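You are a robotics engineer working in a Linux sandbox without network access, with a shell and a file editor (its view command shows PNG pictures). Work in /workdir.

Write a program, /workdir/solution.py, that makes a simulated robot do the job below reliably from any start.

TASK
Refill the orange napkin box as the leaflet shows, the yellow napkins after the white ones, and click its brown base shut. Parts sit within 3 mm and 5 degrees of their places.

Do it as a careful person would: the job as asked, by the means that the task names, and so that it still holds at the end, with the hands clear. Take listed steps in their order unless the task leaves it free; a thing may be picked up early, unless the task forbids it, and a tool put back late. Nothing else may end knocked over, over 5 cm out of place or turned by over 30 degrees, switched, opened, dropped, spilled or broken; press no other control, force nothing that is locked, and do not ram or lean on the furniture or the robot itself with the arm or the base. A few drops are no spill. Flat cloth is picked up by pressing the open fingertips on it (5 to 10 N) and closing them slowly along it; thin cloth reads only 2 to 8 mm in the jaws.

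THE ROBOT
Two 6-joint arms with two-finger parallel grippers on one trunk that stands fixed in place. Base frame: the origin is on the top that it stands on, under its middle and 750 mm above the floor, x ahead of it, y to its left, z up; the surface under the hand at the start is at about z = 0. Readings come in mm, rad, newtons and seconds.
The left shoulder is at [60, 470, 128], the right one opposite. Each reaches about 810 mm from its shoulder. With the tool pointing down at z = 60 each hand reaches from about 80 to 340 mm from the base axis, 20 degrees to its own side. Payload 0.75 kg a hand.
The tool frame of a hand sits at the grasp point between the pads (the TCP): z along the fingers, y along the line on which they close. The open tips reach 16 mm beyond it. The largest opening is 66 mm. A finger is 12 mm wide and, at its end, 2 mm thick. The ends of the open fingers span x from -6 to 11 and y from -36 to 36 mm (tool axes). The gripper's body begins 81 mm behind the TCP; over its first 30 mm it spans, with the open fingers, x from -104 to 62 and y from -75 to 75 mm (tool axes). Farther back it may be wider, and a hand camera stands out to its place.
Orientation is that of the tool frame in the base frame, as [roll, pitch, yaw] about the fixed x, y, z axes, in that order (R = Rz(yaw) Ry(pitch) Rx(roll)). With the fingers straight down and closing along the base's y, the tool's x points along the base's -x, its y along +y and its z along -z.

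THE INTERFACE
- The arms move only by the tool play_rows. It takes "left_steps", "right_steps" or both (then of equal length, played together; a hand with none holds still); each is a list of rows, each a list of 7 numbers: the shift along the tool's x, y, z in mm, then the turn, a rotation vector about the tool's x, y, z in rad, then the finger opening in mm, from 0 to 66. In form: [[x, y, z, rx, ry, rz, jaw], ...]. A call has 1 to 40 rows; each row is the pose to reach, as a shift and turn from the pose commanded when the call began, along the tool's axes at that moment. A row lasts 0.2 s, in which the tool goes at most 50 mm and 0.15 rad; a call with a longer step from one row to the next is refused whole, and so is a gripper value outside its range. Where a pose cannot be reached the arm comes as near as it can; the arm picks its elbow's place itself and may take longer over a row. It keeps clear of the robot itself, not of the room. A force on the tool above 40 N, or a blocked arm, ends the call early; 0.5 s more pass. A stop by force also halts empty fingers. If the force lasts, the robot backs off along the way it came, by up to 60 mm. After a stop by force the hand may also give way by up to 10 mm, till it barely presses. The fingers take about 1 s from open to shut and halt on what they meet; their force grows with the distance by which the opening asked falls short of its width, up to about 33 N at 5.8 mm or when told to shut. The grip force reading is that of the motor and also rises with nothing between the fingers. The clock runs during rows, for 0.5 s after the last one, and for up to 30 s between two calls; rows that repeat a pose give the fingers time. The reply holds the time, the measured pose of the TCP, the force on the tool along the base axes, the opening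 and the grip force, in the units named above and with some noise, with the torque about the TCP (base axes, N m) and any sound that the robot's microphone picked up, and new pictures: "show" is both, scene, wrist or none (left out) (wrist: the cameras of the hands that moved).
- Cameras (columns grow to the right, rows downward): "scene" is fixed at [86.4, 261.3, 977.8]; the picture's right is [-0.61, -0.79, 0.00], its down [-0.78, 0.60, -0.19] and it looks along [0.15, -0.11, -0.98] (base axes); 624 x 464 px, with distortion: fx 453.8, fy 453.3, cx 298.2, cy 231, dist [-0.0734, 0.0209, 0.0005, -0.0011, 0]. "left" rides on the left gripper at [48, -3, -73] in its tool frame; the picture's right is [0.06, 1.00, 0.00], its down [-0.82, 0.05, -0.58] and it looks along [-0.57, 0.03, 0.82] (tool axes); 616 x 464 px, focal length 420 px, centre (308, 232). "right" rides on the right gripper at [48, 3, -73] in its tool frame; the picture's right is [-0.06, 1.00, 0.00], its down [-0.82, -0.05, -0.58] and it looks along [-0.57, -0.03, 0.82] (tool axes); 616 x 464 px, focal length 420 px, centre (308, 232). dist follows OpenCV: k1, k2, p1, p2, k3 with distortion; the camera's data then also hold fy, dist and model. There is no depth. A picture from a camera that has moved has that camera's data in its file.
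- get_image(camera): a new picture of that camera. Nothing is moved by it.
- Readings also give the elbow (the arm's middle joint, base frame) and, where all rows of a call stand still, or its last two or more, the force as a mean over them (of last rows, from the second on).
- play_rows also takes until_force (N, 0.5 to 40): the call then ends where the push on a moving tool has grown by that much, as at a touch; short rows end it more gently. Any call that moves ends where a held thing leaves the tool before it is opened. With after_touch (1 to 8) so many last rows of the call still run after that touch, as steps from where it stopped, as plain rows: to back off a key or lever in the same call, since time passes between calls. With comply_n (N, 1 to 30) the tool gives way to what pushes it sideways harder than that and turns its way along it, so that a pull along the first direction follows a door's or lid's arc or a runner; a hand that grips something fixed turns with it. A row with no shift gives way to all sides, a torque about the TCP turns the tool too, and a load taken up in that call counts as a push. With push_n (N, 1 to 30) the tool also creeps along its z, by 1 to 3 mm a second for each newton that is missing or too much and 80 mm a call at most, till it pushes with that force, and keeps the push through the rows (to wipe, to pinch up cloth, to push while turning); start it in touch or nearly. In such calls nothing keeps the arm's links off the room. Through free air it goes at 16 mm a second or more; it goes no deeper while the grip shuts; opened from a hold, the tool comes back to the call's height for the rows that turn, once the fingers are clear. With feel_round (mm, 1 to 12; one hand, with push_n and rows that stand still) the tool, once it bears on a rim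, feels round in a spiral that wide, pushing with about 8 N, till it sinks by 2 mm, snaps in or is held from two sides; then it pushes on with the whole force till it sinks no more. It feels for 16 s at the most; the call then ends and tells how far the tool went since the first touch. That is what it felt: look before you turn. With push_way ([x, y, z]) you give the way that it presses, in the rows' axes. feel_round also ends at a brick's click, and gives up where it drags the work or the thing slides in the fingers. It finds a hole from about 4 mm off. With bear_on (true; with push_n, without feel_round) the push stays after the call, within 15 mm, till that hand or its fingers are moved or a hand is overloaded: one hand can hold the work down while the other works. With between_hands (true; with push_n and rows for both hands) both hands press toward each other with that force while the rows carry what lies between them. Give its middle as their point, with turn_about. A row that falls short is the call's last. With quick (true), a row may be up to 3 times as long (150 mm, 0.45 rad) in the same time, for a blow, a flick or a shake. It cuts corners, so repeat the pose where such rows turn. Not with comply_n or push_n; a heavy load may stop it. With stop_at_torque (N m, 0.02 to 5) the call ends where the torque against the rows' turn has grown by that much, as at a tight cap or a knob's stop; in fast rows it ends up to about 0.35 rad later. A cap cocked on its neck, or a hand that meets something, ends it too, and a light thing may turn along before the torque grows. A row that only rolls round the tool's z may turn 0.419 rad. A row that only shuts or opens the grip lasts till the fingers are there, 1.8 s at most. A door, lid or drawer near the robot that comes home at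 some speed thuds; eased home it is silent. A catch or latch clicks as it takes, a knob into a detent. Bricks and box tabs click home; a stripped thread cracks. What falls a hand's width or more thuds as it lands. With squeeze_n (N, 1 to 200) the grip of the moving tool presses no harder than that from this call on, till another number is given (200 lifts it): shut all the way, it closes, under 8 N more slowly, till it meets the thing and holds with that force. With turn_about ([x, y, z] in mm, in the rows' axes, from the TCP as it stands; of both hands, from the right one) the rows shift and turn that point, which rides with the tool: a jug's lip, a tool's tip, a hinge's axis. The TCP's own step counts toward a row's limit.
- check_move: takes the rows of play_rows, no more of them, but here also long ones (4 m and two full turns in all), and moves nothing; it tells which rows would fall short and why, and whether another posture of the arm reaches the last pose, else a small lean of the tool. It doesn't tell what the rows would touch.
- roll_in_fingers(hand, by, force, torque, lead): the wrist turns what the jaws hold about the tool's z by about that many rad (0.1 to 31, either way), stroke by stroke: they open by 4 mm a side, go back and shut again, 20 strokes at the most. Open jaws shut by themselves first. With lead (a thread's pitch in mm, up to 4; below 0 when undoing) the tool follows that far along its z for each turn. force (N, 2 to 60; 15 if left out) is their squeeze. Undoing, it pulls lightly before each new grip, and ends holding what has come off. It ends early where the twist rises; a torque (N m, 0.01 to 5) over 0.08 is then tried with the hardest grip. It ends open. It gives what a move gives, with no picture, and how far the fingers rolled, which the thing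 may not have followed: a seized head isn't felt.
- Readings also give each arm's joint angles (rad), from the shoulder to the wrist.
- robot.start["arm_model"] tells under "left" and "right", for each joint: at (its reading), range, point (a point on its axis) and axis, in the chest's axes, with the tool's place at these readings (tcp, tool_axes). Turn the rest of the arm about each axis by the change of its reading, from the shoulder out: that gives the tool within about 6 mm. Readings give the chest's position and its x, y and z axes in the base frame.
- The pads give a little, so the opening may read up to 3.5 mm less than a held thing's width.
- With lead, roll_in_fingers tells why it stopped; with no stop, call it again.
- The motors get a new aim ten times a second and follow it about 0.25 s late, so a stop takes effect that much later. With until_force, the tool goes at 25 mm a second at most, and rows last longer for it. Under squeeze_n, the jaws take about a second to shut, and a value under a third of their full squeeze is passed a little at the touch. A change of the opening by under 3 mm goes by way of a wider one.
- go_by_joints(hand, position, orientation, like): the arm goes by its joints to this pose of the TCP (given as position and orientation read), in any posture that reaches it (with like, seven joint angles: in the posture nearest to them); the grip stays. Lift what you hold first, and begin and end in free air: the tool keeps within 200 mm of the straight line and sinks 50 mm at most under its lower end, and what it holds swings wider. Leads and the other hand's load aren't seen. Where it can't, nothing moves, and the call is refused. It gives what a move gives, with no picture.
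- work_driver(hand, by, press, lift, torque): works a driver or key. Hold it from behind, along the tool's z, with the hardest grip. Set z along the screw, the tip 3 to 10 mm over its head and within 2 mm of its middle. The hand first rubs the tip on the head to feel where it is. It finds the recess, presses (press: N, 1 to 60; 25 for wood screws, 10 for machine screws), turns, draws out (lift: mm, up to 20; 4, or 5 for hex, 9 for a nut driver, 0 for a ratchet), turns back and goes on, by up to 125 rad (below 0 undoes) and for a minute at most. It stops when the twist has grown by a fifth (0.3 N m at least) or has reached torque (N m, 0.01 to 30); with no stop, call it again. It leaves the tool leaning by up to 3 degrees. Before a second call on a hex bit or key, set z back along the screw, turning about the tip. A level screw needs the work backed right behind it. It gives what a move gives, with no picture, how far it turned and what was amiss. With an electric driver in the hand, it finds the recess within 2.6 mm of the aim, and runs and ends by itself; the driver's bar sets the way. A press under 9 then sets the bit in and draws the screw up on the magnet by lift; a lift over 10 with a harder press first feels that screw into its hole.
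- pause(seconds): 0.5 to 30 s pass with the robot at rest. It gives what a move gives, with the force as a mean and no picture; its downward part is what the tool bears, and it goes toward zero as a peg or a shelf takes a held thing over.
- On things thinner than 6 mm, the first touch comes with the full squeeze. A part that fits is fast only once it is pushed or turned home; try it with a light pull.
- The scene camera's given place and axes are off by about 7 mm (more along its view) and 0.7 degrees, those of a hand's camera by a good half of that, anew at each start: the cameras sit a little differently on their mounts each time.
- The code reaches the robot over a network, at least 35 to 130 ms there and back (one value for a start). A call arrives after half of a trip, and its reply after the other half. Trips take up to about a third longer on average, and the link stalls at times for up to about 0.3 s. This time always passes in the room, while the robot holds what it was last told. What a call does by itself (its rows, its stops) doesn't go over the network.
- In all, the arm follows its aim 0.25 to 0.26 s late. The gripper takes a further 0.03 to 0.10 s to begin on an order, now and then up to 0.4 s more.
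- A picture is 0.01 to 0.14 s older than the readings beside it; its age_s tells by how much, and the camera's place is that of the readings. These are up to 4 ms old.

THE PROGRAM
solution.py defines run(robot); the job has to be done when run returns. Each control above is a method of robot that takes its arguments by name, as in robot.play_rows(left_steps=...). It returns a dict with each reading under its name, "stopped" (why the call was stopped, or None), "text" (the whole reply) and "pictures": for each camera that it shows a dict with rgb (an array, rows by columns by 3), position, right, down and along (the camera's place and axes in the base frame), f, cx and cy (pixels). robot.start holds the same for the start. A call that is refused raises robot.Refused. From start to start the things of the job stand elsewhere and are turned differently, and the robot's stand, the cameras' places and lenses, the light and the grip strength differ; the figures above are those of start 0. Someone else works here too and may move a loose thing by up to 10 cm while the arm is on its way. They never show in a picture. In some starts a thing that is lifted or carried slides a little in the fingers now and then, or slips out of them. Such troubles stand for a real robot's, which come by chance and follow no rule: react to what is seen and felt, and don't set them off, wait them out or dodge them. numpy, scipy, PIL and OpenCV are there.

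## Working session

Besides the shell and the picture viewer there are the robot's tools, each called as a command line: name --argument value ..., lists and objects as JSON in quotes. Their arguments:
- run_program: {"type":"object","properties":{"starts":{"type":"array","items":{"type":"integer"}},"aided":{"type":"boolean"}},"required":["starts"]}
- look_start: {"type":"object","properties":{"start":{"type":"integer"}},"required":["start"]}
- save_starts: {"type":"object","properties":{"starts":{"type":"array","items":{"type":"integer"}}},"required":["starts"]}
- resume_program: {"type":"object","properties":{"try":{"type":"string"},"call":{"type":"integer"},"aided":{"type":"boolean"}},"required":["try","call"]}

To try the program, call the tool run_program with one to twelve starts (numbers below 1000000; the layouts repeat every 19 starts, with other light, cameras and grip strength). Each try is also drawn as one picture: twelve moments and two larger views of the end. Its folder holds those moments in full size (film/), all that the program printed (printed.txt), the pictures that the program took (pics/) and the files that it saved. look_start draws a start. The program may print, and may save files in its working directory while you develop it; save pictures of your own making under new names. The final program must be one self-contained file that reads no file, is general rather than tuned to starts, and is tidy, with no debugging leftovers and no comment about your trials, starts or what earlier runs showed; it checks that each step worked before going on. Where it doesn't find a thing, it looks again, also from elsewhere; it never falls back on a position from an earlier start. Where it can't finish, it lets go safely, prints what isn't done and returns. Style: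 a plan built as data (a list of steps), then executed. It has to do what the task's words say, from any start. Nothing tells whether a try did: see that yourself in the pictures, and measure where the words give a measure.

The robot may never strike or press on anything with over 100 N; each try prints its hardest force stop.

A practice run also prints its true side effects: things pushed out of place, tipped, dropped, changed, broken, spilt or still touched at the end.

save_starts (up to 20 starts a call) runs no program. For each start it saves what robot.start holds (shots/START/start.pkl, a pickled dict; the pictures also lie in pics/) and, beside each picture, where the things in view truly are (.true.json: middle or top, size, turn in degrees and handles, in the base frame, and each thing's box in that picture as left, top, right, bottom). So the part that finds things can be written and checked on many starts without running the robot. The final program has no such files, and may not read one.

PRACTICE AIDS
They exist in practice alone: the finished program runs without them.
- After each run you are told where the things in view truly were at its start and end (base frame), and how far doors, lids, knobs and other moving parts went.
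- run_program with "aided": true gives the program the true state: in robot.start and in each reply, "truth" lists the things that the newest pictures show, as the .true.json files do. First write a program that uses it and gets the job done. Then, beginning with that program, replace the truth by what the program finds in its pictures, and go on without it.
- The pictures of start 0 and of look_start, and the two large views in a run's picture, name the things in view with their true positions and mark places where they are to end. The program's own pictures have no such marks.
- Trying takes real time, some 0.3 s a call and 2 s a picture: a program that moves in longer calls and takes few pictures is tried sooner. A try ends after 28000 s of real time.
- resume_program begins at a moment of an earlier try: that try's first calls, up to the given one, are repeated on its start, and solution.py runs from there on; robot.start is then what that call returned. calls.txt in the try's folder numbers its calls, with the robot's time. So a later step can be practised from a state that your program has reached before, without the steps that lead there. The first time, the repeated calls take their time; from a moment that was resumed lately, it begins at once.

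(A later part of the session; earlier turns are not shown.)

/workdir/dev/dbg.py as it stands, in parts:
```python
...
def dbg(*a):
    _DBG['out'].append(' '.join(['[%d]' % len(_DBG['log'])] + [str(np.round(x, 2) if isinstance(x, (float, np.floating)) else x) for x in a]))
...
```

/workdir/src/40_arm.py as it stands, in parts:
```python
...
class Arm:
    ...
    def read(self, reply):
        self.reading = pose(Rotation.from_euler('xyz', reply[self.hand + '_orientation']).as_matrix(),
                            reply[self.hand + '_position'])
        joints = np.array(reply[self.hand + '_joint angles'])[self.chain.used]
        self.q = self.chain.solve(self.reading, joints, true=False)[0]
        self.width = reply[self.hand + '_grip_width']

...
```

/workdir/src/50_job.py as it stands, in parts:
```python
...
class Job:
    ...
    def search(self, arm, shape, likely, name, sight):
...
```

```bash
cd /workdir; sed -n 160,335p runs/031_start430/dbg.txt | cut -c1-220
```

```text
[128] MEASURE 0.97 1.0 71.0 [-0.3  0.  -0.2] [ 0.  -0.1 -0.2] box moved [0.4 0.2 0. ] [ 0.  -0.  -0.1]
[128]    truth white napkin wad rel [ 1.  0. 23.] yaw 0.0 tilt 0 box [230.0, -111.0, 30.0] 59.0
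[128]    truth white napkin wad rel [0. 1. 9.] yaw 0.0 tilt 0 box [230.0, -111.0, 30.0] 59.0
[128]    truth yellow napkin wad rel [ 0.  0. 37.] yaw 0.0 tilt 0 box [230.0, -111.0, 30.0] 59.0
[128] STEP lay the lifter plate on the wads
[129] go left 0.0 [ 49. -29. 122.   0.  88.  -5.]
[130]   swing left [ 49. -29. 122.  -0.  88.  -4.] [ 1.  -1.5 -1.1 -0.2  2.8  2.4] 245.6
[131]   settled left [-0.8 -0.6  0.3] [ 0.2  0.1 -0.2]
[132] sight left 0.88 148.97 [-60.7   7.2  -0.4] [  0.1   0.5 -30.3] [213.7 232.    9. ]
[132] choose 1.95 [ 78.   9. 113. -19.  78. 134.] [ 80.  42.  52. -20.  72.  49.] side -30.34
[132] go right 0.0 [  28.    3.   93.   15.   88. -104.]
[133]   swing right [  27.    2.   93.   16.   88. -105.] [-1.8 -7.7  4.7  4.1 -2.7 -1.5] 251.3
[134]   settled right [-0.6 -0.8  2. ] [ 0.3 -0.1  0.2]
[135] sight right 0.85 168.0 [  3.   -7.7 -10. ] [-0.9 -0.2 -0.3]
[136]   swing left [ 78.   7. 111. -18.  82. 133.] [-1.1  2.   1.6 -1.2  5.3 -4.8] 256.6
[137]   settled left [0.7 0.9 0.1] [0.2 0.1 0.1]
[138] lifter 0.86 146.84 [ 3.7 -2.4  2.2] [-0.6 -0.5 -0.1]
[139]   settled left [-1.1  0.2 -2.5] [ 0.4  0.  -0.1]
[140]   settled left [ 1.2 -1.   1.9] [-0.3 -0.  -0.2]
[141]   settled left [-0.8 -0.1  0.9] [-0.1 -0.1  0. ]
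[142]   moved left [ 0.8 -0.3  0.6] [-0.   0.  -0.1]
[143] width 43.5
[144]   moved left [ 0.   1.7 -2.4] [0.4 0.3 0.2]
[146]   swing left [ 80.  43.  49. -20.  73.  48.] [-0.7 -1.3 -3.1 -0.4 -4.3  3.5] 277.5
[147]   settled left [ 0.5 -0.5  2.3] [-0.4 -0.3  0.1]
[148]   watch 0.95 99.0 [-0.   0.2  0. ] [-0. -0. -0.] | 0.84 117.12 [-0.8 -5.8 -8. ] [-0.8 -0.7  0.7]
[149]   settled left [ 0.5  0.6 -0.9] [-0.1  0.   0.2]
[150]   watch 0.99 90.0 [ 0. -0.  0.] [-0. -0. -0.] | 0.95 118.39 [-0.5  0.7 -0.9] [-0.2  0.1 -0.1]
[150] steer miss [-0.6  1.1 -1.8] [-0.3 -0.   0.1]
[151]   moved left [-0.3 -0.3  1.9] [-0.1  0.2  0. ]
[152]   watch 0.91 130.0 [ 0.1 -0.   0. ] [-0. -0. -0.] | 0.75 71.06 [ 0.8  0.7 -0. ] [-0.4  0.1 -0.2]
[152] rest miss [0.1 0.4 1.8] [-0.5 -0.  -0.2]
[154]   moved left [-0.4 -0.7  5.2] [-0.4  0.2 -0. ]
[155]   moved left [ 0.3  0.1 -0.8] [ 0.   0.1 -0. ]
[156] MEASURE 0.97 0.77 115.2 [-2.4  0.7 -0.1] [ 0.1 -0.5 -0.3] box moved [ 0.3 -0.4  0.3] [-0. -0. -0.]
[156]    truth white napkin wad rel [ 1.  0. 23.] yaw 0.0 tilt 0 box [230.0, -111.0, 30.0] 59.0
[156]    truth white napkin wad rel [0. 1. 9.] yaw 0.0 tilt 0 box [230.0, -111.0, 30.0] 59.0
[156]    truth yellow napkin wad rel [ 0.  0. 37.] yaw 0.0 tilt 0 box [230.0, -111.0, 30.0] 59.0
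[156]    truth lifter plate rel [-2.  2. 51.] yaw 0.0 tilt 0 box [230.0, -111.0, 30.0] 59.0
[156] go left 0.0 [ 12. -32. 113.   0. 100.   8.]
[158]   swing left [ 13. -32. 113.  -0. 100.   8.] [ 5.3  1.5 -3.5 -3.  -1.2  1.9] 297.9
[159]   settled left [ 1.6 -0.   0.6] [ 0.1  0.  -0.1]
[160]   moved right [0.5 0.6 0.7] [ 0.1  0.  -0.2]
[161]   settled right [0.4 0.9 0.2] [ 0.1 -0.1  0.2]
[162]   moved right [0.8 0.  0.2] [-0.1 -0.  -0.2]
[163]   moved right [-1.1  1.8  0.2] [0.1 0.1 0.1]
[164]   moved right [ 0.1 -0.3 -2.9] [-0.1  0.1 -0.1]
[165]   moved right [-0.3 -0.5 -2.8] [-0.3  0.2  0.2]
[166]   settled right [ 0.3  0.3 -0.2] [ 0.1 -0.2  0. ]
[167] MEASURE 0.98 0.86 123.4 [ 4.1 -1.2  0.1] [ 0.2 -0.1 -0.2] box moved [ 0.9 -0.6 -0.2] [ 0.1 -0.1 -0.1]
[167]    truth white napkin wad rel [ 1.  0. 23.] yaw 0.0 tilt 0 box [230.0, -112.0, 30.0] 59.0
[167]    truth white napkin wad rel [0. 1. 9.] yaw 0.0 tilt 0 box [230.0, -112.0, 30.0] 59.0
[167]    truth yellow napkin wad rel [ 1.  0. 37.] yaw 0.0 tilt 0 box [230.0, -112.0, 30.0] 59.0
[167]    truth lifter plate rel [ 3. -2. 51.] yaw 0.0 tilt 0 box [230.0, -112.0, 30.0] 59.0
[168]   moved right [-1.3  0.  -0.8] [0.  0.2 0.1]
[169]   settled right [ 0.3 -0.6  1.3] [-0.1  0.   0.1]
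[170]   moved right [ 1.3  0.5 -0.3] [-0.  -0.2  0.2]
[171]   moved right [ 0.  -0.7 -0.1] [ 0.  -0.1 -0.2]
[172]   moved right [-0.4 -0.4 -2.4] [-0.2  0.1  0. ]
[173]   moved right [ 0.3  0.8 -2.6] [-0.2  0.1 -0.1]
[174]   settled right [-1.   0.2 -0.9] [ 0.   0.1 -0.1]
[175] MEASURE 0.97 0.85 121.65 [ 3.5 -0.8  0.1] [ 0.2 -0.2 -0.2] box moved [-0.7 -0.3  0.3] [-0.   0.1 -0. ]
[175]    truth white napkin wad rel [ 1.  0. 23.] yaw 0.0 tilt 0 box [230.0, -112.0, 30.0] 59.0
[175]    truth white napkin wad rel [0. 1. 9.] yaw 0.0 tilt 0 box [230.0, -112.0, 30.0] 59.0
[175]    truth yellow napkin wad rel [ 1.  0. 37.] yaw 0.0 tilt 0 box [230.0, -112.0, 30.0] 59.0
[175]    truth lifter plate rel [ 3. -1. 51.] yaw 0.0 tilt 0 box [230.0, -112.0, 30.0] 59.0
[176]   moved right [-0.9  0.1 -0.4] [-0.1  0.1  0. ]
[177]   settled right [-0.1 -0.1  0.4] [ 0.  -0.2 -0.1]
[178]   moved right [ 0.7 -0.1  0.7] [ 0.1 -0.1  0. ]
[179]   moved right [ 1.7 -0.1 -0.1] [-0.2  0.1 -0. ]
[180]   moved right [ 0.5 -1.8 -3.9] [-0.4  0.3 -0. ]
[181]   moved right [ 0.9  0.3 -1.9] [-0.2  0.2  0.1]
[182]   settled right [ 1.2 -0.6  0.5] [ 0.1 -0.1 -0.1]
[183] MEASURE 0.97 0.9 128.72 [ 3.  -0.9  0.1] [ 0.3 -0.1 -0.3] box moved [ 0.4 -0.3 -0.3] [-0.1 -0.1  0.1]
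[183]    truth white napkin wad rel [ 1.  0. 23.] yaw 0.0 tilt 0 box [230.0, -112.0, 30.0] 59.0
[183]    truth white napkin wad rel [0. 1. 9.] yaw 0.0 tilt 0 box [230.0, -112.0, 30.0] 59.0
[183]    truth yellow napkin wad rel [ 1.  0. 37.] yaw 0.0 tilt 0 box [230.0, -112.0, 30.0] 59.0
[183]    truth lifter plate rel [ 2. -1. 51.] yaw 0.0 tilt 0 box [230.0, -112.0, 30.0] 59.0
[184]   moved right [ 0.4  0.8 -1.4] [-0.3  0.2 -0.3]
[185]   settled right [-1.2 -0.8  0.5] [0.  0.1 0. ]
[186]   moved right [ 0.6 -0.4  0.5] [-0.2 -0.   0. ]
[187]   moved right [ 0.5 -0.1 -0.7] [-0. -0.  0.]
[188]   moved right [-0.3 -0.2 -2.8] [-0.1  0.   0.2]
[189]   moved right [-0.4 -0.6 -3.3] [-0.2  0.1  0. ]
[190]   settled right [ 0.2 -0.1  0.5] [ 0.3 -0.3  0.2]
[191] MEASURE 0.97 0.83 118.06 [ 2.5 -0.6  0. ] [ 0.3 -0.1 -0.3] box moved [-0.1  0.3  0. ] [ 0.  -0.  -0.1]
[191]    truth white napkin wad rel [ 1.  0. 23.] yaw 0.0 tilt 0 box [230.0, -112.0, 30.0] 59.0
[191]    truth white napkin wad rel [0. 1. 9.] yaw 0.0 tilt 0 box [230.0, -112.0, 30.0] 59.0
[191]    truth yellow napkin wad rel [ 1.  0. 37.] yaw 0.0 tilt 0 box [230.0, -112.0, 30.0] 59.0
[191]    truth lifter plate rel [ 2. -1. 51.] yaw 0.0 tilt 0 box [230.0, -112.0, 30.0] 59.0
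[192]   moved right [-0.  -0.7 -1. ] [-0.2  0.1 -0.1]
[193]   settled right [-0.4  0.2  1.3] [ 0.1  0.  -0.1]
[194]   moved right [ 1.   0.2 -0.7] [-0.  -0.2  0. ]
[195]   moved right [ 1.  -0.2 -0.4] [0.  0.1 0. ]
[196]   moved right [-0.4 -0.2 -1.8] [-0.2  0.   0.3]
[197]   moved right [ 0.7  0.5 -2.9] [-0.3  0.1  0.1]
[198]   settled right [0.3 0.4 0. ] [ 0.1 -0.1 -0. ]
[199] MEASURE 0.97 0.78 111.11 [ 2.4 -0.5  0. ] [ 0.2 -0.2 -0.2] box moved [ 0.2 -0.1 -0.1] [ 0. -0. -0.]
[199]    truth white napkin wad rel [ 1.  0. 23.] yaw 0.0 tilt 0 box [230.0, -112.0, 30.0] 59.0
[199]    truth white napkin wad rel [0. 1. 9.] yaw 0.0 tilt 0 box [230.0, -112.0, 30.0] 59.0
[199]    truth yellow napkin wad rel [ 1.  0. 37.] yaw 0.0 tilt 0 box [230.0, -112.0, 30.0] 59.0
[199]    truth lifter plate rel [ 2. -1. 51.] yaw 0.0 tilt 0 box [230.0, -112.0, 30.0] 59.0
[199] TROUBLE the lifter plate does not lie flat in the middle of the box
[200]   swing right [  27.    2.   93.   16.   88. -105.] [-0.4  0.1 -0.2 -0.   0.1 -0.3] 411.1
[201]   swing left [ 12. -32. 113.  -0. 100.   8.] [ 0.1 -0.3 -0.2  0.   0.4  0.1] 411.9
[201] go left 0.0 [ 12. -32. 113.   0. 100.   8.]
[202]   swing left [ 12. -32. 113.  -0. 100.   8.] [-1.1  1.7 -3.3 -0.8  0.  -2.2] 412.9
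[203]   settled left [-0.6  0.2  0.9] [ 0.  -0.1 -0.1]
[203] go right 0.0 [ 67. -16. 115.  -3.  80.   1.]
[204]   swing right [ 66. -16. 115.  -3.  80.   1.] [-3.7  4.3 -1.6  3.5  3.3 -9.6] 417.4
[205]   settled right [-0.2 -0.5  0.6] [0.2 0.1 0.3]
[206] sight right 1.0 225.0 [-1.4  6.1  5.7] [ 0.2 -0.   0.3]
[206] STEP lay the lifter plate on the wads
[206] go right 0.0 [  48.   21.   67.    3.   95. -123.]
[207]   swing right [  48.   21.   67.    3.   96. -122.] [ 2.5  5.5 -0.9 -0.5  5.5  6.8] 422.6
[208]   settled right [-0.3  0.5 -0.8] [-0.1  0.4 -0. ]
[209] sight right 0.79 156.39 [ 1.3 -1.4 -3.6] [-0.7 -0.6  0.2]
[210] MEASURE 0.77 0.79 118.9 [ 1.7  0.1 -0.3] [ -0.2  -0.6 179.8] box moved [0.4 0.3 0.9] [ 0.1  0.  -0.3]
[210]    truth white napkin wad rel [ 1.  0. 23.] yaw 0.0 tilt 0 box [230.0, -112.0, 30.0] 59.0
[210]    truth white napkin wad rel [0. 1. 9.] yaw 0.0 tilt 0 box [230.0, -112.0, 30.0] 59.0
[210]    truth yellow napkin wad rel [ 1.  0. 37.] yaw 0.0 tilt 0 box [230.0, -112.0, 30.0] 59.0
[210]    truth lifter plate rel [ 2. -1. 51.] yaw 0.0 tilt 0 box [230.0, -112.0, 30.0] 59.0
[211] MEASURE 0.77 0.8 121.27 [ 1.8  0.1 -0.3] [ 0.3 -0.1 -0.1] box moved [-0. -0. -0.] [ 0.  0. -0.]
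[211]    truth white napkin wad rel [ 1.  0. 23.] yaw 0.0 tilt 0 box [230.0, -112.0, 30.0] 59.0
[211]    truth white napkin wad rel [0. 1. 9.] yaw 0.0 tilt 0 box [230.0, -112.0, 30.0] 59.0
[211]    truth yellow napkin wad rel [ 1.  0. 37.] yaw 0.0 tilt 0 box [230.0, -112.0, 30.0] 59.0
[211]    truth lifter plate rel [ 2. -1. 51.] yaw 0.0 tilt 0 box [230.0, -112.0, 30.0] 59.0
[212]   moved right [-0.2 -0.1 -2.6] [-0.5  0.  -0.1]
[213]   settled right [ 0.5 -0.  -0.9] [0.1 0.  0. ]
[214]   moved right [-0.8  0.2  0.6] [-0.1  0.   0.2]
[215]   moved right [0.1 0.1 0.3] [ 0.1  0.1 -0.2]
[216]   moved right [-0.2 -1.5 -1. ] [-0.2 -0.  -0.1]
[217]   moved right [-0.4 -1.6 -0.9] [-0.2 -0.1  0.1]
[218]   settled right [-0.9 -1.  -0. ] [ 0.   0.1 -0.1]
[219] MEASURE 0.88 0.83 126.39 [-2.5  0.6 -0.4] [ 0.7 -0.1 -0.4] box moved [-0.  -0.3 -0.1] [-0.5  0.1  0.3]
[219]    truth white napkin wad rel [ 1.  0. 23.] yaw 0.0 tilt 0 box [230.0, -112.0, 30.0] 59.0
[219]    truth white napkin wad rel [0. 1. 9.] yaw 0.0 tilt 0 box [230.0, -112.0, 30.0] 59.0
[219]    truth yellow napkin wad rel [ 0.  0. 37.] yaw 0.0 tilt 0 box [230.0, -112.0, 30.0] 59.0
[219]    truth lifter plate rel [-1.  2. 51.] yaw 0.0 tilt 0 box [230.0, -112.0, 30.0] 59.0
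[220]   moved right [0.6 0.2 0.3] [0.1 0.1 0.2]
[221]   settled right [-0.3  1.3 -0.8] [ 0. -0. -0.]
[222]   moved right [-0.5  0.2  0.1] [ 0.1 -0.1 -0.1]
[223]   moved right [-0.1  0.2  0.5] [-0.  -0.2  0.2]
[224]   moved right [ 0.2 -0.1 -1. ] [-0.3 -0.1 -0. ]
[225]   moved right [ 0.1 -0.5 -1.2] [-0.2  0.   0.1]
[226]   settled right [-0.8  0.1 -1. ] [-0.2  0.  -0.1]
[227] MEASURE 0.89 0.83 124.97 [-2.1  0.5 -0.3] [ 0.7  0.  -0.4] box moved [ 0.3 -0.  -0.1] [-0.1 -0.1 -0. ]
[227]    truth white napkin wad rel [ 1.  0. 23.] yaw 0.0 tilt 0 box [230.0, -112.0, 30.0] 59.0
[227]    truth white napkin wad rel [0. 1. 9.] yaw 0.0 tilt 0 box [230.0, -112.0, 30.0] 59.0
[227]    truth yellow napkin wad rel [ 1.  0. 37.] yaw 0.0 tilt 0 box [230.0, -112.0, 30.0] 59.0
[227]    truth lifter plate rel [-1.  2. 51.] yaw 0.0 tilt 0 box [230.0, -112.0, 30.0] 59.0
[228]   moved right [ 1.2 -0.5  1.3] [ 0.1  0.1 -0. ]
[229]   settled right [-0.1  0.4 -0.1] [-0. -0.  0.]
[230]   moved right [-0.4  0.4  0.4] [-0.   0.1 -0.1]
[231]   moved right [-0.4  0.6  0.2] [ 0.2 -0.3  0.4]
[232]   moved right [-0.1  0.2 -0.9] [0.1 0.1 0.1]
[233]   moved right [ 1.7  0.8 -1.7] [-0.1 -0.2  0.2]
[234]   settled right [-0.4  1.1 -0.8] [0.  0.1 0.3]
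[235] MEASURE 0.81 0.83 125.73 [-0.7  0.5 -0.3] [ 0.7  0.1 -0.4] box moved [-0.4  0.1  0.2] [ 0.1  0.1 -0. ]
[235]    truth white napkin wad rel [ 1.  0. 23.] yaw 0.0 tilt 0 box [230.0, -112.0, 30.0] 59.0
[235]    truth white napkin wad rel [0. 1. 9.] yaw 0.0 tilt 0 box [230.0, -112.0, 30.0] 59.0
[235]    truth yellow napkin wad rel [ 1.  0. 37.] yaw 0.0 tilt 0 box [230.0, -112.0, 30.0] 59.0
[235]    truth lifter plate rel [ 0.  1. 51.] yaw 0.0 tilt 0 box [230.0, -112.0, 30.0] 59.0
[235] STEP set the brown base on the box
[236] go left 0.0 [62. -9. 99.  0. 91. -4.]
[237]   swing left [62. -9. 99.  0. 91. -5.] [-4.3 -2.5  4.5  3.6 -1.5 -3.1] 488.8
[238]   settled left [-0.7 -1.3 -0.4] [-0.2  0.2  0. ]
[239] sight left 0.89 216.85 [-0.5  0.4 -0.2] [-0.1  0.1  0. ] [260.9  90.8  39.2]
[239]    truth lifter plate rel [ 0.  1. 51.] yaw 0.0 tilt 0 box [230.0, -112.0, 30.0] 59.0
[239] choose 3.24 [ 25.  -6. 149. 111.  52. 116.] [ 56.  23. 104. 101.  43. 140.] side -120.02
[239] go right 0.01 [ 70. -21. 117.  -5.  76.  10.]
[240]   swing right [ 70. -21. 117.  -5.  76.   9.] [-2.1 -5.1  0.8 -1.  -4.5 -4.8] 494.5
[241]   settled right [0.  0.2 0.6] [ 0.3 -0.2  0.3]
[242] sight right 1.0 225.0 [-3.1  2.2  2.7] [ 0.7  0.5 -0.2]
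[243]   swing left [ 24.  -8. 148. 109.  52. 119.] [-3.1  4.6 -1.1 -1.7  5.7  0.4] 500.2
[244]   settled left [ 0.  -0.1  0.1] [ 0.1 -0.2 -0.1]
```

```bash
cd /workdir; cat src/50_job.py
```

```text
# ---------------------------------------------------------------- the job

# The room that the right hand needs for its touches and that the left one may be in, in the box's frame.
TOUCH_SPACE = np.array([[x, y, z] for x in (-190, -90, 0) for y in (-110, 0, 110) for z in (100, 200, 300)])


class Job:
    """What is known of the scene, and the skills that all the steps share."""

    def __init__(self, robot):
        self.robot = robot
        self.left, self.right = Arm(robot, 'left'), Arm(robot, 'right')
        self.left.partner, self.right.partner = self.right, self.left
        self.room = self.box = None
        self.grip = None        # the left tool in the carried part's frame, as planned
        self.held = None        # the carried part in the left tool's frame, as seen
        self.way_back = None    # how to put the carried part down where it was
        self.setbacks = 0       # in the current step; each one changes the side from which the box is watched

    def holding(self):
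        return self.left.jaw == 0 and self.left.width > 1

    # ------------------------------------------------------------ looking

    def look_at(self, arm, target, elevation=55 * DEG):
        """Bring the open hand to where its camera has a point in view."""
        azimuth = np.arctan2(*(target - arm.chain.point[0])[1::-1])
        self.room.go(arm, [(looking(target, azimuth + a * DEG, elevation - e * DEG, 300), abs(a) / 100 + e / 25)
                           for e in (0, 15) for a in (0, 30, -30)])
        if arm.jaw not in (0, 66):
            arm.grip(66)

    def park(self, arm):
        """Move a hand out of the other's way and out of the scene camera's view of the work."""
        side = np.sign(arm.chain.point[0, 1])
        self.room.go(arm, [(looking(np.array([380, 430 * side, 60]), 0, 55 * DEG, 330), 0)])

    def from_above(self, shape, z, picture=None):
        """The pose of a level thing as the scene camera has it, roughly."""
        picture = picture or self.robot.get_image(camera='scene')['pictures']['scene']
        return levelled(hunt(View(picture), shape, np.array([280, 50, z]), (200, 360), [99, 99, 3, .01, .01, .2]).T)

    def sight_level(self, arm, shape, T, yaw_doubt=1.0):
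        """Find a level thing near pose T with a hand's camera, and correct that arm's joint offsets by it."""
        view = arm.view()
        fit = find_near(view, shape, T)
        if shape is BOX and fit.share < .65:
            covered = find_near(view, COVERED_BOX, T)
            dbg('covered', covered.share, covered.count, d6(gap(covered.T, T)))  #D
            if covered.merit > max(fit.merit + .1, .5):
                return levelled(squared_to(covered.T, yaw_of(T)))
        dbg('sight', arm.hand, fit.share, fit.count, d6(gap(fit.T, T)))  #D
        if fit.merit < .42:
            return None
        seen = squared_to(fit.T, yaw_of(T))
        moved = np.linalg.norm(gap(seen, T)[:3]) > 45 or abs(gap(seen, T)[5]) > 10 * DEG
        return levelled(arm.learn_turn(seen, levelled(T), [.3 * DEG, .3 * DEG, 1.0 if moved else yaw_doubt]))

    def sight_loose(self, arm, shape, T):
        """Find a part near pose T with a hand's camera, however it lies."""
        view = arm.view()
        fit = find_near(view, shape, T)
        if fit.share < .65:
            fit = max(fit, find_fallen(view, shape, T), key=lambda f: f.merit)
        dbg('sight', arm.hand, fit.share, fit.count, d6(gap(fit.T, T)), fit.T[:3, 3])  #D
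        dbg_truth('lifter', 'brown')  #D
        return fit.T if fit.merit > .48 else None

    def spots(self, shape, likely):
        """Where to look for a thing: at its likely poses, where the scene camera suggests, then round about."""
        yield from likely
        self.park(self.right)
        self.park(self.left)
        yield self.from_above(shape, likely[0][2, 3])
        for aside in ((-70, 70), (70, 70), (70, -70), (-70, -70)):
            yield shift(*aside) @ likely[0]

    def search(self, arm, shape, likely, name, sight):
        for spot in self.spots(shape, likely):
            with suppress(OutOfReach):
                self.look_at(arm, spot[:3, 3] + 20 * Z)
                found = sight(arm, shape, spot)
                if found is not None:
                    return found
        raise Trouble(f'the {name} is not to be seen')

    def seek(self, part, usual):
        """Find a part that lies about: below where it has left the fingers, or in its usual place."""
        likely = [usual]
        if part.lost_at is not None:
            self.park(self.right)
            likely.insert(0, shift(*part.lost_at, usual[2, 3]))
        return self.search(self.left, part.shape, likely, part.name, self.sight_loose)

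    def survey(self):
        """Find the box and the base, on whose pedestal the refill board's frame is set."""
        picture = None if self.setbacks else self.robot.start['pictures']['scene']
        box, base = self.from_above(BOX, 0, picture), squared_to(self.from_above(BASE, PEDESTAL, picture), np.pi / 2)
        self.room = Room(shift(z=-base[2, 3]) @ base)
        for arm in (self.left, self.right):
            arm.rest()
        sight = partial(self.sight_level, yaw_doubt=.8 * DEG)
        self.box = self.search(self.right, BOX, [box], 'orange box', sight)
        base = squared_to(self.search(self.left, BASE, [base], 'brown base', sight), np.pi / 2)
        self.room.board = shift(z=-PEDESTAL) @ base
        dbg('offsets', self.left.chain.offsets / DEG, self.right.chain.offsets / DEG)  #D

    def posts(self, box):
        """Poses for the right hand, across the box from the left one, and how much worse each is."""
        liked = (0, 20, -20)[self.setbacks % 3]
        return [(looking(place(box, RIM * Z), yaw_of(box) + np.pi + aside * DEG, elevation * DEG, distance),
                 penalty + ((aside - liked) / 28) ** 2)
                for elevation, distance, penalty in ((36, 280, 1), (48, 280, 0), (36, 330, 1.6))
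                for aside in range(-60, 61, 20)]

    def post(self, needed=NOTHING):
        """Post the right hand at the box, and make sure that the box still stands there."""
        self.room.go(self.right, self.posts(self.box), needed)
        if self.right.jaw < 66:
            self.right.grip(66)
        box = self.sight_level(self.right, BOX, self.box)
        if box is None or np.linalg.norm(gap(box, self.box)[:3] * [1, 1, 0]) > 35 or abs(gap(box, self.box)[5]) > .2:
            raise Trouble('the box is no longer where it was')
        self.box = box

    def watch(self, part):
        """The carried part's pose in the box's frame, as the right camera sees the two."""
        view = self.right.view()
        guess = self.left.tool @ self.held
        hand = hand_blocks(part.width), guess @ self.grip
        box = locate(view, BOX, around(self.box, yaws=(-3, 0, 3)), 50, [15, 15, .2, .003, .003, .1],
                     [(part.shape.solids, guess), hand], tries=2)
        hiding, doubt = near_walls(view, box.T) + [hand], [15, 15, 15, .1, .1, .1]
        fit = locate(view, part.shape, around(guess, (-12, 0, 12), (-4, 0, 4), (-2, 2)), 70, doubt, hiding)
        # Down in the box too little shows to tell the depth, so there the arm's reading gives the height.
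        seen, sunk = inv(box.T) @ fit.T, (inv(box.T) @ guess)[2, 3] < RIM - 8
        kept = locate(view, part.shape, [guess], 24, [1.2, 1.2, .1 if sunk else 1.2, .01, .01, .03], hiding)
        if kept.merit > fit.merit - .06 or not part.possible(seen) or (sunk and fit.T[2, 3] < guess[2, 3] + 6):
            fit = kept
        if fit.share < .45:
            slid = [hand[1] @ TIPS @ spin(Y, a * DEG) @ inv(TIPS) @ inv(self.grip) for a in range(-24, 25, 6)]
            other = locate(view, part.shape, [T for S in slid for T in around(S, (-12, 0, 12))], 70, doubt, hiding, 6)
            fit = other if other.merit > fit.merit and part.possible(inv(box.T) @ other.T) else fit
        dbg('  watch', box.share, box.count, d6(gap(box.T, self.box)), '|', fit.share, fit.count, d6(gap(fit.T, guess)))  #D
        if box.share < .4 or fit.share < .35 or not self.holding():
            raise Trouble(f'lost sight of the {part.name} or the box')
        self.box, self.held = box.T, inv(self.left.tool) @ fit.T
        return inv(self.box) @ fit.T

    def measure(self, part):
        """The pose, in the box's frame, of a part that lies in or on the box; None if it is not there."""
        view = self.right.view()
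        home = shift(z=part.floor)
        doubt = [1, 1, 1, .01, .01, .1]
        box = locate(view, BOX, around(self.box, yaws=(-3, 0, 3)), 50, [15, 15, 2, .01, .01, .1],
                     [(part.shape.solids, self.box @ home)]).T
        box = refine(view, BOX_OUTLINE, box, doubt, [(part.shape.solids, box @ home)], reaches=(3, 2, 2)).T
        walls = near_walls(view, box)
        fit = locate(view, part.shape, [box @ home], 12, part.play, walls)
        if fit.share < .8:
            free = locate(view, part.shape, [box @ T for T in part.askew], 44, [9, 9, 9, .1, .1, .1], walls)
            flat = refine(view, part.shape, free.T, part.play, walls, squared_to(box @ home, yaw_of(free.T)), (3, 2, 2))
            fit = max(fit, flat, key=lambda f: f.merit * part.possible(inv(box) @ f.T))
            if free.merit > fit.merit + .1 and part.possible(inv(box) @ free.T) and not part.flat(inv(box) @ free.T):
                fit = free
        box = refine(view, BOX_OUTLINE, box, doubt, [(part.shape.solids, fit.T)], reaches=(4, 3, 2, 2))
        dbg('MEASURE', box.share, fit.share, fit.count, d6(gap(inv(box.T) @ fit.T, home)), 'box moved', d6(gap(box.T, self.box)))  #D
        dbg_truth('wad', 'lifter', 'brown')  #D
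        if box.share < .4:
            raise Trouble('the box is no longer where it was')
        self.box = box.T
        seen = squared_to(inv(box.T) @ fit.T, 0)
        return seen if fit.share > .55 and part.possible(seen) else None

    # ------------------------------------------------------------ carrying a part into the box

    def hindrance(self, part, points, margin):
        """A cost for the points that lie in or under the table, the box, the refill board or another part on it."""
        things = [(BOX.solids, self.box), (STAND, self.room.board)]
        if part.shape is not BASE:
            things.append((BASE.solids, self.room.board @ shift(z=PEDESTAL)))
        under = sum(behind(points, 1e5 * Z, solids, T, margin) for solids, T in things)
        return part.care * np.sqrt(np.count_nonzero(under + (points[:, 2] < -4)))

    def choose(self, part, grips, sources=()):
        """The easiest grip and side of the box. Gives the part's pose at the pick and the postures at both ends."""
        plans = []
        sides = [(box, min(8, *(self.room.rate(self.right, [T])[0] + worse for T, worse in self.posts(box)[:7]))
                  + (3 if turned and part.below else 0))
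                 for turned, box in enumerate(quarters(self.box)) if box[1, 0] < .4]
        for grip, penalty in grips:
            picks = [(*self.room.rate(self.left, part.way_out(T @ grip)), T,
                      self.hindrance(part, place(T @ grip, OPEN_HAND), 0)) for T in sources]
            for box, side_cost in sides:
                cost, last = self.room.rate(self.left, [box @ T @ grip for T in part.way_in])
                cost += penalty + side_cost
                plans += [(cost + more + bumps + .4 * np.abs(last - first).max(), grip, box, source, first, last)
                          for more, first, source, bumps in picks or [(0, self.left.q, None, 0)]]
        cost, self.grip, self.box, source, first, last = min(plans, key=lambda plan: plan[0])
        dbg('choose', cost, (first / DEG).round(), (last / DEG).round(), 'side', yaw_of(self.box) / DEG)  #D
        if cost > 25:
            raise Trouble(f'the left arm cannot bring the {part.name} to the box')
        return source, first, last

    def peek(self, part, source, q):
        """A close look at a part, with the hand turned as it will grip."""
        self.room.travel(self.left, part.way_out(source @ self.grip)[0], q, part.clear)
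        return self.left.view()

    def pinch(self, part, approach, lift):
        """Shut the fingers on a part and lift it."""
        self.left.grip(0)
        dbg('width', self.left.width)  #D
        if abs(self.left.width - part.width) > 4.5:
            self.left.grip(part.gape)
            self.left.move(approach)
            raise Trouble(f'the fingers missed the {part.name}')
        part.touched = True
        self.held, self.way_back = inv(self.grip), (part, self.left.q, self.left.tool, approach, lift)
        self.left.move(*lift)

    def tool_for(self, goal):
        """The left tool's pose that puts the carried part at that pose in the box's frame."""
        return self.box @ goal @ inv(self.held)

    def steer(self, part, goal, within):
        """Move the carried part in free air till it is seen at that pose in the box's frame."""
        for _ in range(5):
            self.left.settle(self.tool_for(goal))
            miss = gap(self.watch(part), goal)
            dbg('steer miss', d6(miss))  #D
            if np.linalg.norm(miss * [.7, 1, .4, 40, 40, 40]) < within:
                return
        if np.linalg.norm(miss[:2]) > 2.5 * within:
            raise Trouble(f'the {part.name} does not come to rest over the box')

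    def lower(self, part, mouth, rest, within):
        """Lower the part into the box; where it arrives off its place, lift it and aim again."""
        self.steer(part, mouth, 1.8)
        for attempt in range(6):
            self.left.move(self.tool_for(rest), free=False, pace=.5)
            held, seen = self.held, self.watch(part)
            miss = gap(seen, rest)
            dbg('rest miss', d6(miss))  #D
            if miss[2] > 8:
                self.held = held
                self.left.move(self.tool_for(mouth), free=False)
                self.steer(part, mouth, 1.5)
            elif np.linalg.norm(miss[:2] / within) < 1 + .25 * attempt or attempt == 5:
                return seen
            else:
                self.left.move(self.tool_for(shift(z=10) @ rest), free=False, pace=.5)
        raise Trouble(f'the {part.name} does not go down into the box')

    def load(self, part):
        """Bring a part to its place in the box, from wherever an earlier attempt has left it."""
        left = self.left
        if not self.holding() and part.touched:
            self.post()
            if self.measure(part) is not None:
                return part.straighten(self)
        if self.holding():
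            source, first, last = self.choose(part, [(self.grip, 0)])
        else:
            if left.jaw < 66:
                left.grip(66)
            source, first, last = self.choose(part, part.grips, part.find(self))
        self.post(np.vstack([left.body(last, place(inv(self.grip), part.corners)), left.body(first)]))
        if source is not None:
            part.pick(self, source, first)
        self.room.travel(left, self.tool_for(part.way_in[0]), last, part.clear, place(self.held, part.corners))
        self.watch(part)
        part.insert(self)
        part.straighten(self)

    # ------------------------------------------------------------ the right hand's touches

    def touch(self, start, act):
        """Bring the shut right fingertips over a point of the box, do something there, and go back to watch."""
        right, post = self.right, self.right.tool
        if self.room.crowding(self.left.body(self.left.q), place(self.box, TOUCH_SPACE)):
            self.park(self.left)

        def tips(point):
            return pose(post[:3, :3], place(self.box, point)) @ inv(TIPS)
        above = tips(np.r_[start[:2], RIM + 60])
        right.move(above, jaw=5)
        right.settle(tips(start), 2)
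        act(right, tips)
        right.move(pose(post[:3, :3], np.r_[right.tool[:2, 3], above[2, 3]]), free=False)
        right.settle(post, jaw=66)

    def dab(self, at, by, depth):
        """Drag what lies at a point along by that much, under a light touch."""
        def act(right, tips):
            give = right.chain.tool(right.q)[1][:3] @ right.wind_up()
            lean = shift(*give * depth / -give[2])
            right.move(tips(at), lean @ tips(at), free=False)
            dbg('  dab', by, lean[:3, 3], right.reply['right_contact_force'])  #D
            right.move(lean @ tips(at + by), tips(at + by), tips(at + by + 12 * Z), free=False, pace=.6)
        self.touch(at + 10 * Z, act)

    def shove(self, side, start, end, height):
        """Push inward from one side of the box, between two distances from its middle."""
        def act(right, tips):
            right.move(tips(side * start + height * Z), pace=.5)
            right.move(tips(side * end + height * Z), free=False, pace=.3)
            right.move(tips(side * (end + 8) + (height + 8) * Z), free=False)
        self.touch(side * start + (height + 23) * Z, act)

    def click(self, base):
        """Press the base's middle, harder each time, till it snaps."""
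        def act(right, tips):
            right.move(tips((RIM + 1) * Z), free=False, pace=.5)
            for force in (16, 23, 30):
                right.press(force)
                dbg('  press', force, right.reply['right_contact_force'], d6(gap(right.tool, tips((RIM + 3.5) * Z))))  #D
                if 'snap' in right.heard and force > 20:
                    break
        if self.setbacks:
            self.post()
            base.straighten(self)
        self.touch((RIM + 16) * Z, act)
        seen = self.measure(base)
        if seen is None or not base.home(self, seen, 0) or ('snap' not in self.right.heard and seen[2, 3] > RIM + .7):
            raise Trouble('the base did not snap in')

    # ------------------------------------------------------------ setbacks, and the end

    def rise(self):
        """Lift both hands out of the work; an empty one first draws back along its fingers."""
        for arm in (self.right, self.left):
            arm.rest()
            T = arm.tool
            if T[2, 3] < 150:
                T = T @ shift(z=-25) if arm is self.left and arm.jaw else T
                try:
                    arm.move(T, shift(z=min(80, 165 - T[2, 3])) @ T, free=False)
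                except OutOfReach:
                    arm.follow([arm.q - .2 * SHOULDER], free=False)

    def recover(self):
        """Note where a part may have left the fingers, clear the hands and find the box anew."""
        if self.way_back and self.left.jaw == 0:
            self.way_back[0].lost_at = (self.left.tool @ self.held)[:2, 3]
        self.rise()
        if self.box is not None:
            self.park(self.left)
            box = self.search(self.right, BOX, [levelled(self.box)], 'orange box', self.sight_level)
            self.box = squared_to(box, yaw_of(self.box))

    def let_go(self):
        """Put a part that is still in the hand back where it came from."""
        self.rise()
        if self.way_back and self.holding():
            part, q, grasp, approach, lift = self.way_back
            self.room.travel(self.left, lift[-1], q, part.clear, place(self.held, part.corners))
            self.left.move(*lift[-2::-1], grasp, free=False)
            self.left.grip(part.gape)
            self.left.move(approach)
            self.rise()

    def withdraw(self):
        self.park(self.left)
        self.park(self.right)
```

```bash
cd /workdir; cat src/60_parts.py src/70_plan.py
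```

```text
# ---------------------------------------------------------------- the parts

def pinches(at, leans, penalty):
    """Grips from the side on a flat part's edge: the tool in the part's frame, and how much worse each is."""
    return [(shift(*at) @ spin(Z, lean * DEG) @ pose(axes(X, side * Y)) @ inv(TIPS), penalty * abs(lean) / 20)
            for lean in leans for side in (1, -1)]


class Part:
    """A square part whose underside is to lie at height `floor` in the box.

    `way_in` are its poses in the box's frame from hovering to letting go, `way_out` gives the tool's poses
    from the close look to the grasp. `width` is the jaws' reading on it, `gape` their opening beside it,
    `clear` the height at which it travels, and `knob` where it can be shoved: how far out and how high.
    Each kind of part knows how to `find` it (its possible poses), `pick` it up and `insert` it.
    """
    play = [5, 5, .4, .01, .01, .1]     # how far it may be off when it lies flat
    slack = 1.7                         # how far off the middle it is left alone
    care = 3                            # how much a crowded grip counts against it
    below = None                        # a part that it drags along, and that was laid in from the same side

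    def __init__(self, name, shape, floor, half, thick):
        self.name, self.shape, self.floor, self.half, self.thick = name, shape, floor, half, thick
        self.touched, self.lost_at = False, None
        self.arrears = None     # what the nudges so far have left undone
        self.corners = list(product((-half, 0, half), (-half, 0, half), (0, thick)))
        self.askew = [shift(z=RIM)] + [T @ shift(INSIDE - 6, 0, floor) @ spin(Y, a * DEG) @ shift(x=-half)
                                       for T in quarters(np.eye(4)) for a in (8, 16, 24, 32)]

    def possible(self, seen):
        """Whether the part can be there without sticking in the box's walls or in what lies below it."""
        sunk = np.array([p for p in place(seen, self.corners) if p[2] < RIM - 8]).reshape(-1, 3)
        return (np.abs(sunk[:, :2]) < INSIDE + 4).all() and (sunk[:, 2] > self.floor + self.corners[0][2] - 5).all()

    def flat(self, seen):
        return tilt_of(seen) < 3 * DEG and seen[2, 3] < self.floor + 3

    def offsets(self, job, seen):
        """How far off the box's middle this part lies, and any part that moves with it."""
        return seen[None, :3, 3] * [1, 1, 0]

    def home(self, job, seen, attempt):
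        """Whether the part lies in its place, or as near to it as the part below allows."""
        if not self.flat(seen):
            return False
        offsets = self.offsets(job, seen)
        return (np.linalg.norm(offsets, axis=1).max() < self.slack + .15 * attempt
                or np.linalg.norm(offsets.mean(0)) < .6)

    def nudge(self, job, seen, side, attempt):
        """Bring the part toward the middle, or shove it off the rim on that side."""
        edge, (reach, height) = place(seen, side * self.half), self.knob
        if self.flat(seen):
            off = self.offsets(job, seen).mean(0)
            self.arrears = np.zeros(3) if self.arrears is None else np.clip(self.arrears + .6 * off, -4, 4)
            self.centre(job, seen, off, self.arrears @ unit(off), attempt)
        elif edge[2] < RIM - 4:
            job.dab(place(seen, side * 12 + self.thick * Z), -2 * side, 4 + attempt)
        else:
            face = place(seen, side * reach + height * Z)
            job.shove(side, side @ face + 14, side @ (face - edge) + INSIDE + 1 - attempt, max(face[2], RIM + 4))

    def straighten(self, job):
        """Nudge the part till it lies flat in the middle of the box."""
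        for attempt in range(6):
            seen = job.measure(self)
            if seen is None:
                raise Trouble(f'the {self.name} is not in the box')
            if self.home(job, seen, attempt):
                return
            if attempt < 5:
                self.nudge(job, seen, max((X, -X, Y, -Y), key=lambda side: side @ place(seen, -40 * Z)), attempt)
        raise Trouble(f'the {self.name} does not lie flat in the middle of the box')


class Wad(Part):
    """Pinched by its top edge in the rack, stood aslant at the box's far wall and let down on the lower finger."""
    width, gape, clear, knob = 12.7, 36, 130, (WAD_HALF, 5)
    grips = pinches((19 - WAD_HALF, 0, WAD_THICK / 2), (0, 20, -20), .6)

    def __init__(self, tone, layer, below=None):
        # At the box the top face shows, and from aside a flank; in the rack the whole outline does.
        shape = Shape(tone).block(WAD_HALF - .3, 0, WAD_THICK, top=.7, kind=CREASE)
        for side, x in product((Y, -Y), np.linspace(-49, 49, 26)):
            shape.add(side * (WAD_HALF - 1) + [x, 0, .7], X, side, -Z, .7)
        super().__init__(tone + ' wad', shape, FLOOR + layer * WAD_THICK, WAD_HALF, WAD_THICK)
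        self.outline = Shape('pale' if tone == 'white' else tone).block(WAD_HALF, 0, WAD_THICK, .7, .7, .7)
        self.below, self.offset, self.stagger = below, None, None
        slope, from_wall = ((40, 13), (31, 9), (23, 6))[layer]
        self.rest, self.last = shift(z=1.5) @ self.leaning(50, 13), self.leaning(slope, from_wall)
        self.way_in = [shift(z=RIM + 25 - self.floor) @ self.rest, self.rest]

    def leaning(self, slope, from_wall):
        return shift(INSIDE - from_wall, -.35, self.floor) @ spin(Y, slope * DEG) @ shift(x=-WAD_HALF)

    def way_out(self, grasp):
        return [grasp @ shift(55, 0, -108), grasp]

    def find(self, job):
        board = job.room.board
        for aside in (0, -60, 60):
            job.look_at(job.left, place(board, RACK_MIDDLE + [aside, 0, 60]), 65 * DEG)
            slots = [board @ shift(RACK_MIDDLE[0] + x) @ STANDING for x in range(-96, 97, 12)]
            fit = locate(job.left.view(), self.outline, slots, 40, [20, 20, 6, .02, .02, .1], [(RACK, board)], 6)
            dbg('rack', fit.share, fit.count, place(inv(board), place(fit.T, Z * 7)))  #D
            if fit.share > .4:
                slot = level(*place(fit.T, WAD_THICK / 2 * Z)[:2], 0, yaw_of(board))
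                return [T @ STANDING for T in quarters(slot)[::2]]
        raise Trouble(f'no {self.name} stands in the rack')

    def pick(self, job, source, q):
        fit = locate(job.peek(self, source, q), self.outline, around(source, (-8, 0, 8), (-4, 0, 4)), 45,
                     [15, 15, 6, .01, .01, .1], [(RACK, job.room.board)])
        dbg('wad', fit.share, fit.count, d6(gap(fit.T, source)))  #D
        if fit.share < .35:
            raise Trouble(f'the {self.name} is no longer where it was')
        grasp = fit.T @ job.grip
        job.left.settle(shift(z=31) @ grasp, 3, jaw=self.gape)
        job.left.move(grasp)
        job.pinch(self, shift(z=31) @ grasp, [shift(z=120) @ grasp])

    def insert(self, job):
        seen = job.lower(self, shift(z=RIM + 3 - self.floor) @ self.rest, self.rest, [2, .7])
        # The finger stays steeper than the wad, so drawing it out does not drag the wad onto the rim.
        left, back, edge = job.left, -(job.box @ self.rest)[:3, 0], -WAD_HALF * X
        down = place(self.last, edge) - place(seen, edge) + seen[:3, 2] * (40 - self.width) / 2
        T = shift(*job.box[:3, :3] @ (down * [1, 0, 1])) @ left.tool
        left.grip(40)
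        left.move(T, pace=.4, free=False)
        left.move(shift(*back * 32) @ T, pace=.5, free=False)
        left.move(shift(*back * 75) @ T)

    def offsets(self, job, seen):
        """Wads land by the near wall. The second drags the first along, so the first is centred together with it."""
        R = job.box[:3, :3]
        self.offset = R @ seen[:3, 3] * [1, 1, 0]
        if self.floor == FLOOR:
            return self.offset[None] @ R + 2 * X
        if self.stagger is None:
            self.stagger = self.below.offset - self.offset if self.below else np.zeros(3)
        return np.array([self.offset, self.offset + self.stagger]) @ R

    def centre(self, job, seen, off, farther, attempt):
        job.dab(place(seen, self.thick * Z), -off - unit(off) * (1 + farther), 3.5 + .5 * attempt)


class Lifter(Part):
    """Pinched by its ring and set down level."""
    width, gape, clear, knob = 44, 64, 85, (RING, 8)
    grips = [(shift(z=6.5) @ spin(Z, yaw * DEG) @ spin(Y, -lean * DEG) @ pose(axes(-Z, -X)) @ inv(TIPS),
              abs(yaw) / 50 + abs(lean - 25) / 12) for lean in (25, 12, 38, 50) for yaw in (0, 22, -22)]

    def __init__(self):
        super().__init__('lifter plate', LIFTER, FLOOR + 3 * WAD_THICK, 52, 2)
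        self.way_in = [shift(z=RIM + 25), shift(-.8, 0, self.floor + 1)]

    def way_out(self, grasp):
        return [grasp @ shift(24, 0, -64), grasp]

    def find(self, job):
        return quarters(job.seek(self, job.room.board @ shift(135, 0, BOARD)))

    def pick(self, job, source, q):
        fit = locate(job.peek(self, source, q), LIFTER, around(source, (-5, 0, 5), (-3, 0, 3)), 50,
                     [15, 15, 6, .05, .05, .1])
        dbg('lifter', fit.share, fit.count, d6(gap(fit.T, source)))  #D
        if fit.share < .4:
            raise Trouble(f'the {self.name} is no longer where it was')
        grasp, edges = fit.T @ job.grip, place(fit.T, LIFTER.rows[:, :3]) + 25 * Z
        job.left.settle(shift(z=22) @ grasp, 2.5)
        job.left.move(grasp)
        away = min((heading(angle * DEG) * far for far in range(0, 60, 5) for angle in range(0, 360, 20)),
                   key=lambda way: job.hindrance(self, edges + way, 10) + np.linalg.norm(way) / 12)    # from under the base
        job.pinch(self, shift(z=22) @ grasp, [shift(*step) @ grasp for step in (8 * Z, away + 8 * Z, away + 70 * Z)])

    def insert(self, job):
        job.lower(self, shift(z=RIM + 7), self.way_in[1], [1.3, 1.3])
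        left = job.left
        left.grip(self.gape)
        T, homeward = left.tool, unit((left.chain.point[0] - left.tool[:3, 3]) * [1, 1, 0])
        left.move(shift(z=30) @ T, pace=.6)
        left.move(shift(*homeward * 80 + 65 * Z) @ T)

    def centre(self, job, seen, off, farther, attempt):
        """Push the ring from within: a dab would drag the wads along."""
        job.shove(unit(off), np.linalg.norm(off), -12 - farther, self.floor + 9.5)


class Base(Part):
    """Pinched by an edge, hooked into the box's far corner aslant, let down on the rim and shoved home."""
    width, gape, clear, care = 11, 66, 90, 25
    slope, depth = 20 * DEG, 13
    grips = pinches((depth - FLANGE, 0, -2.2), (0, 20, -20), 1)
    play = [5, 5, 5, .1, .1, .1]

    def __init__(self):
        super().__init__('brown base', BASE, RIM, FLANGE, 3.5)
        self.way_in = [self.hooked(-4, -3, 30, 4), self.hooked(0, 0, -4, 0), self.hooked(-45, 0, -21, 0)]
        self.corners = [[x, y, -SKIRT_DEPTH] for x, y in product((-SKIRT, 0, SKIRT), repeat=2)]
        self.askew = [shift(z=RIM + 8)] + [T @ shift(z=RIM + 4.5) @ spin(Y, a * DEG)
                                           for T in quarters(np.eye(4)) for a in (4.5, 9)]

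    def hooked(self, x, y, z, roll):
        """The base aslant, with its skirt's far left corner that far from the box's inner corner at the rim."""
        return (shift(INSIDE + x, INSIDE + y, RIM + z) @ spin(X, -roll * DEG) @ spin(Y, self.slope)
                @ shift(-SKIRT, -SKIRT, SKIRT_DEPTH))

    def tipped(self, T, steeper=0.0):
        """From its pose on the pedestal, the base's pose once the lower finger has tipped it up."""
        return (T @ shift(self.depth - 2 - FLANGE, 0, -SKIRT_DEPTH - 3) @ spin(Y, self.slope + steeper)
                @ shift(FLANGE - self.depth, 0, 35.2))

    def way_out(self, grasp):
        return [shift(z=45) @ grasp @ shift(55, 0, -50), grasp]

    def find(self, job):
        lying = levelled(job.seek(self, job.room.board @ shift(z=PEDESTAL)), 2.5 * DEG)
        return [self.tipped(T) for T in quarters(lying)]

    def pick(self, job, source, q):
        left, lying = job.left, source @ inv(self.tipped(np.eye(4)))
        fit = locate(job.peek(self, source, q), BASE, around(lying, (-8, 0, 8), (-4, 0, 4), (-2, 2)), 70,
                     [20, 20, 10, .05, .05, .1])
        dbg('base', fit.share, fit.count, d6(gap(fit.T, lying)))  #D
        if fit.share < .45:
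            raise Trouble(f'the {self.name} is no longer where it was')
        lying = levelled(left.learn_turn(fit.T, lying, [.3 * DEG, .3 * DEG, 1]), 2.5 * DEG)
        # The finger goes under the skirt lower and steeper than it grips, which keeps the hand's rail off the board.
        grasp, under = self.tipped(lying) @ job.grip, shift(z=-3) @ self.tipped(lying, 5 * DEG) @ job.grip
        approach = shift(*lying[:3, 0] * -28) @ under
        left.settle(approach, 2.5)
        left.move(under, grasp)
        job.pinch(self, approach, [shift(z=70) @ grasp])

    def insert(self, job):
        left = job.left
        job.steer(self, self.hooked(-5, -3, 8, 4), 1.8)
        for goal in ((-5, -3, -4, 4), (-5, 1.5, -4, 4), (-5, 0, -4, 0), (-.5, 0, -4, 0)):
            left.move(job.tool_for(self.hooked(*goal)), free=False)
            job.watch(self)
        # The skirt catches on the lower finger: draw both back till the finger can sink beside the box.
        left.grip(56)
        T, back = left.tool, -job.box[:3, 0]
        left.move(shift(*back * 19) @ T, pace=.4, free=False)
        # Steeper about that finger, the hand's rail passes over the pedestal.
        finger = shift(*(T @ TIPS)[:3, 3] - 28 * Z)
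        T = finger @ spin(job.box[:3, 1], 6 * DEG) @ inv(finger) @ T
        left.move(shift(*back * 19 - 17 * Z) @ T, pace=.4, jaw=62, free=False)
        left.move(shift(*back * 45 - 17 * Z) @ T, pace=.4, free=False)
        left.move(shift(*back * 60 + 60 * Z) @ T)

    def home(self, job, seen, attempt):
        return np.abs(seen[:2, 3]).max() < 2 and seen[2, 3] < RIM + 3 and tilt_of(seen) < 2 * DEG

    def nudge(self, job, seen, side, attempt):
        """Shove the base from the side where it overhangs, so that its skirt drops into the box."""
        job.shove(side, FLANGE + 14 + max(0, side @ seen[:3, 3]), FLANGE + 5.5 - attempt, RIM + 1)


# ---------------------------------------------------------------- the plan

ATTEMPTS = 4


def make_plan():
    """The steps in the leaflet's order: what each is to achieve, the skill that does it, and on which part."""
    first, base = Wad('white', 0), Base()
    return [
        ('find the orange box and the refill board', Job.survey),
        ('lay the first white wad in the box', Job.load, first),
        ('lay the second white wad in the box', Job.load, Wad('white', 1, below=first)),
        ('lay the yellow wad in the box', Job.load, Wad('yellow', 2)),
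        ('lay the lifter plate on the wads', Job.load, Lifter()),
        ('set the brown base on the box', Job.load, base),
        ('click the base shut', Job.click, base),
        ('move the hands clear', Job.withdraw),
    ]


def attempt(job, goal, skill, *parts):
    """Carry out one step, starting afresh from what is seen after each setback."""
    for setbacks in range(ATTEMPTS):
        job.setbacks = setbacks
        try:
            if setbacks:
                job.recover()
            dbg('STEP', goal)  #D
            skill(job, *parts)
            return True
        except (Trouble, job.robot.Refused) as trouble:
            dbg('TROUBLE', trouble)  #D
            print(f'{goal}: {trouble}')
    return False


def run(robot):
    job, plan = Job(robot), make_plan()
    for done, step in enumerate(plan):
        if not attempt(job, *step):
            try:
                job.let_go()
            except (Trouble, robot.Refused) as trouble:
                print(f'could not clear the hands: {trouble}')
            print('Not done:', '; '.join(step[0] for step in plan[done:]))
            return
    print('The box is refilled and its base is shut.')
```

```bash
cd /workdir; python3 - <<'E'
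import glob,re
for f in sorted(glob.glob('runs/02[6-9]_*/dbg.txt')+glob.glob('runs/031_*/dbg.txt')):
    L=open(f).read().split('\n')
    cur=None;out=[]
    for l in L:
        if 'STEP' in l: cur=l
        if cur and 'lifter' in cur and 'MEASURE' in l:
            m=re.search(r'\[([^\]]*)\] \[',l.split('MEASURE')[1])
            v=[float(x) for x in m.group(1).split()]
            out.append('(%.1f,%.1f)'%(v[0],v[1]))
    if len(out)>1: print(f.split('/')[1],' '.join(out))
E
```

```text
026_start304 (-18.8,14.8) (0.4,0.5)
027_start399 (2.9,-0.4) (-0.5,-2.1) (-0.6,-2.2) (-0.6,-2.2)
027_start404 (3.1,0.1) (0.1,0.6)
027_start413 (-0.4,18.1) (2.5,1.5) (-0.9,-1.5)
027_start417 (1.8,0.6) (0.5,-0.3)
028_start407 (-2.2,-0.4) (1.5,0.8)
028_start410 (-3.8,-0.4) (-3.8,-0.4) (-3.5,-0.4) (-1.9,0.0)
028_start415 (1.5,0.9) (1.2,0.8)
028_start418 (2.2,-0.3) (0.6,-0.8)
029_start421 (-1.4,-1.4) (1.5,3.0) (-1.0,0.2)
029_start424 (-2.1,0.2) (0.3,-0.1)
029_start426 (5.2,1.6) (1.9,1.5) (-1.4,-1.4)
029_start429 (-1.7,-0.2) (-1.8,-0.2)
029_start430 (-5.5,-25.2) (-32.6,-17.9) (-19.1,2.0)
029_start432 (-0.0,-0.0) (-1.2,-1.1)
031_start423 (1.9,-0.4) (1.3,-0.2)
031_start430 (-2.4,0.7) (4.1,-1.2) (3.5,-0.8) (3.0,-0.9) (2.5,-0.6) (2.4,-0.5) (1.7,0.1) (1.8,0.1) (-2.5,0.6) (-2.1,0.5) (-0.7,0.5)
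031_start437 (-1.6,1.1) (4.0,-3.9) (-0.3,-1.3)
031_start438 (-0.1,15.1) (1.0,1.4) (-0.0,-0.2)
```

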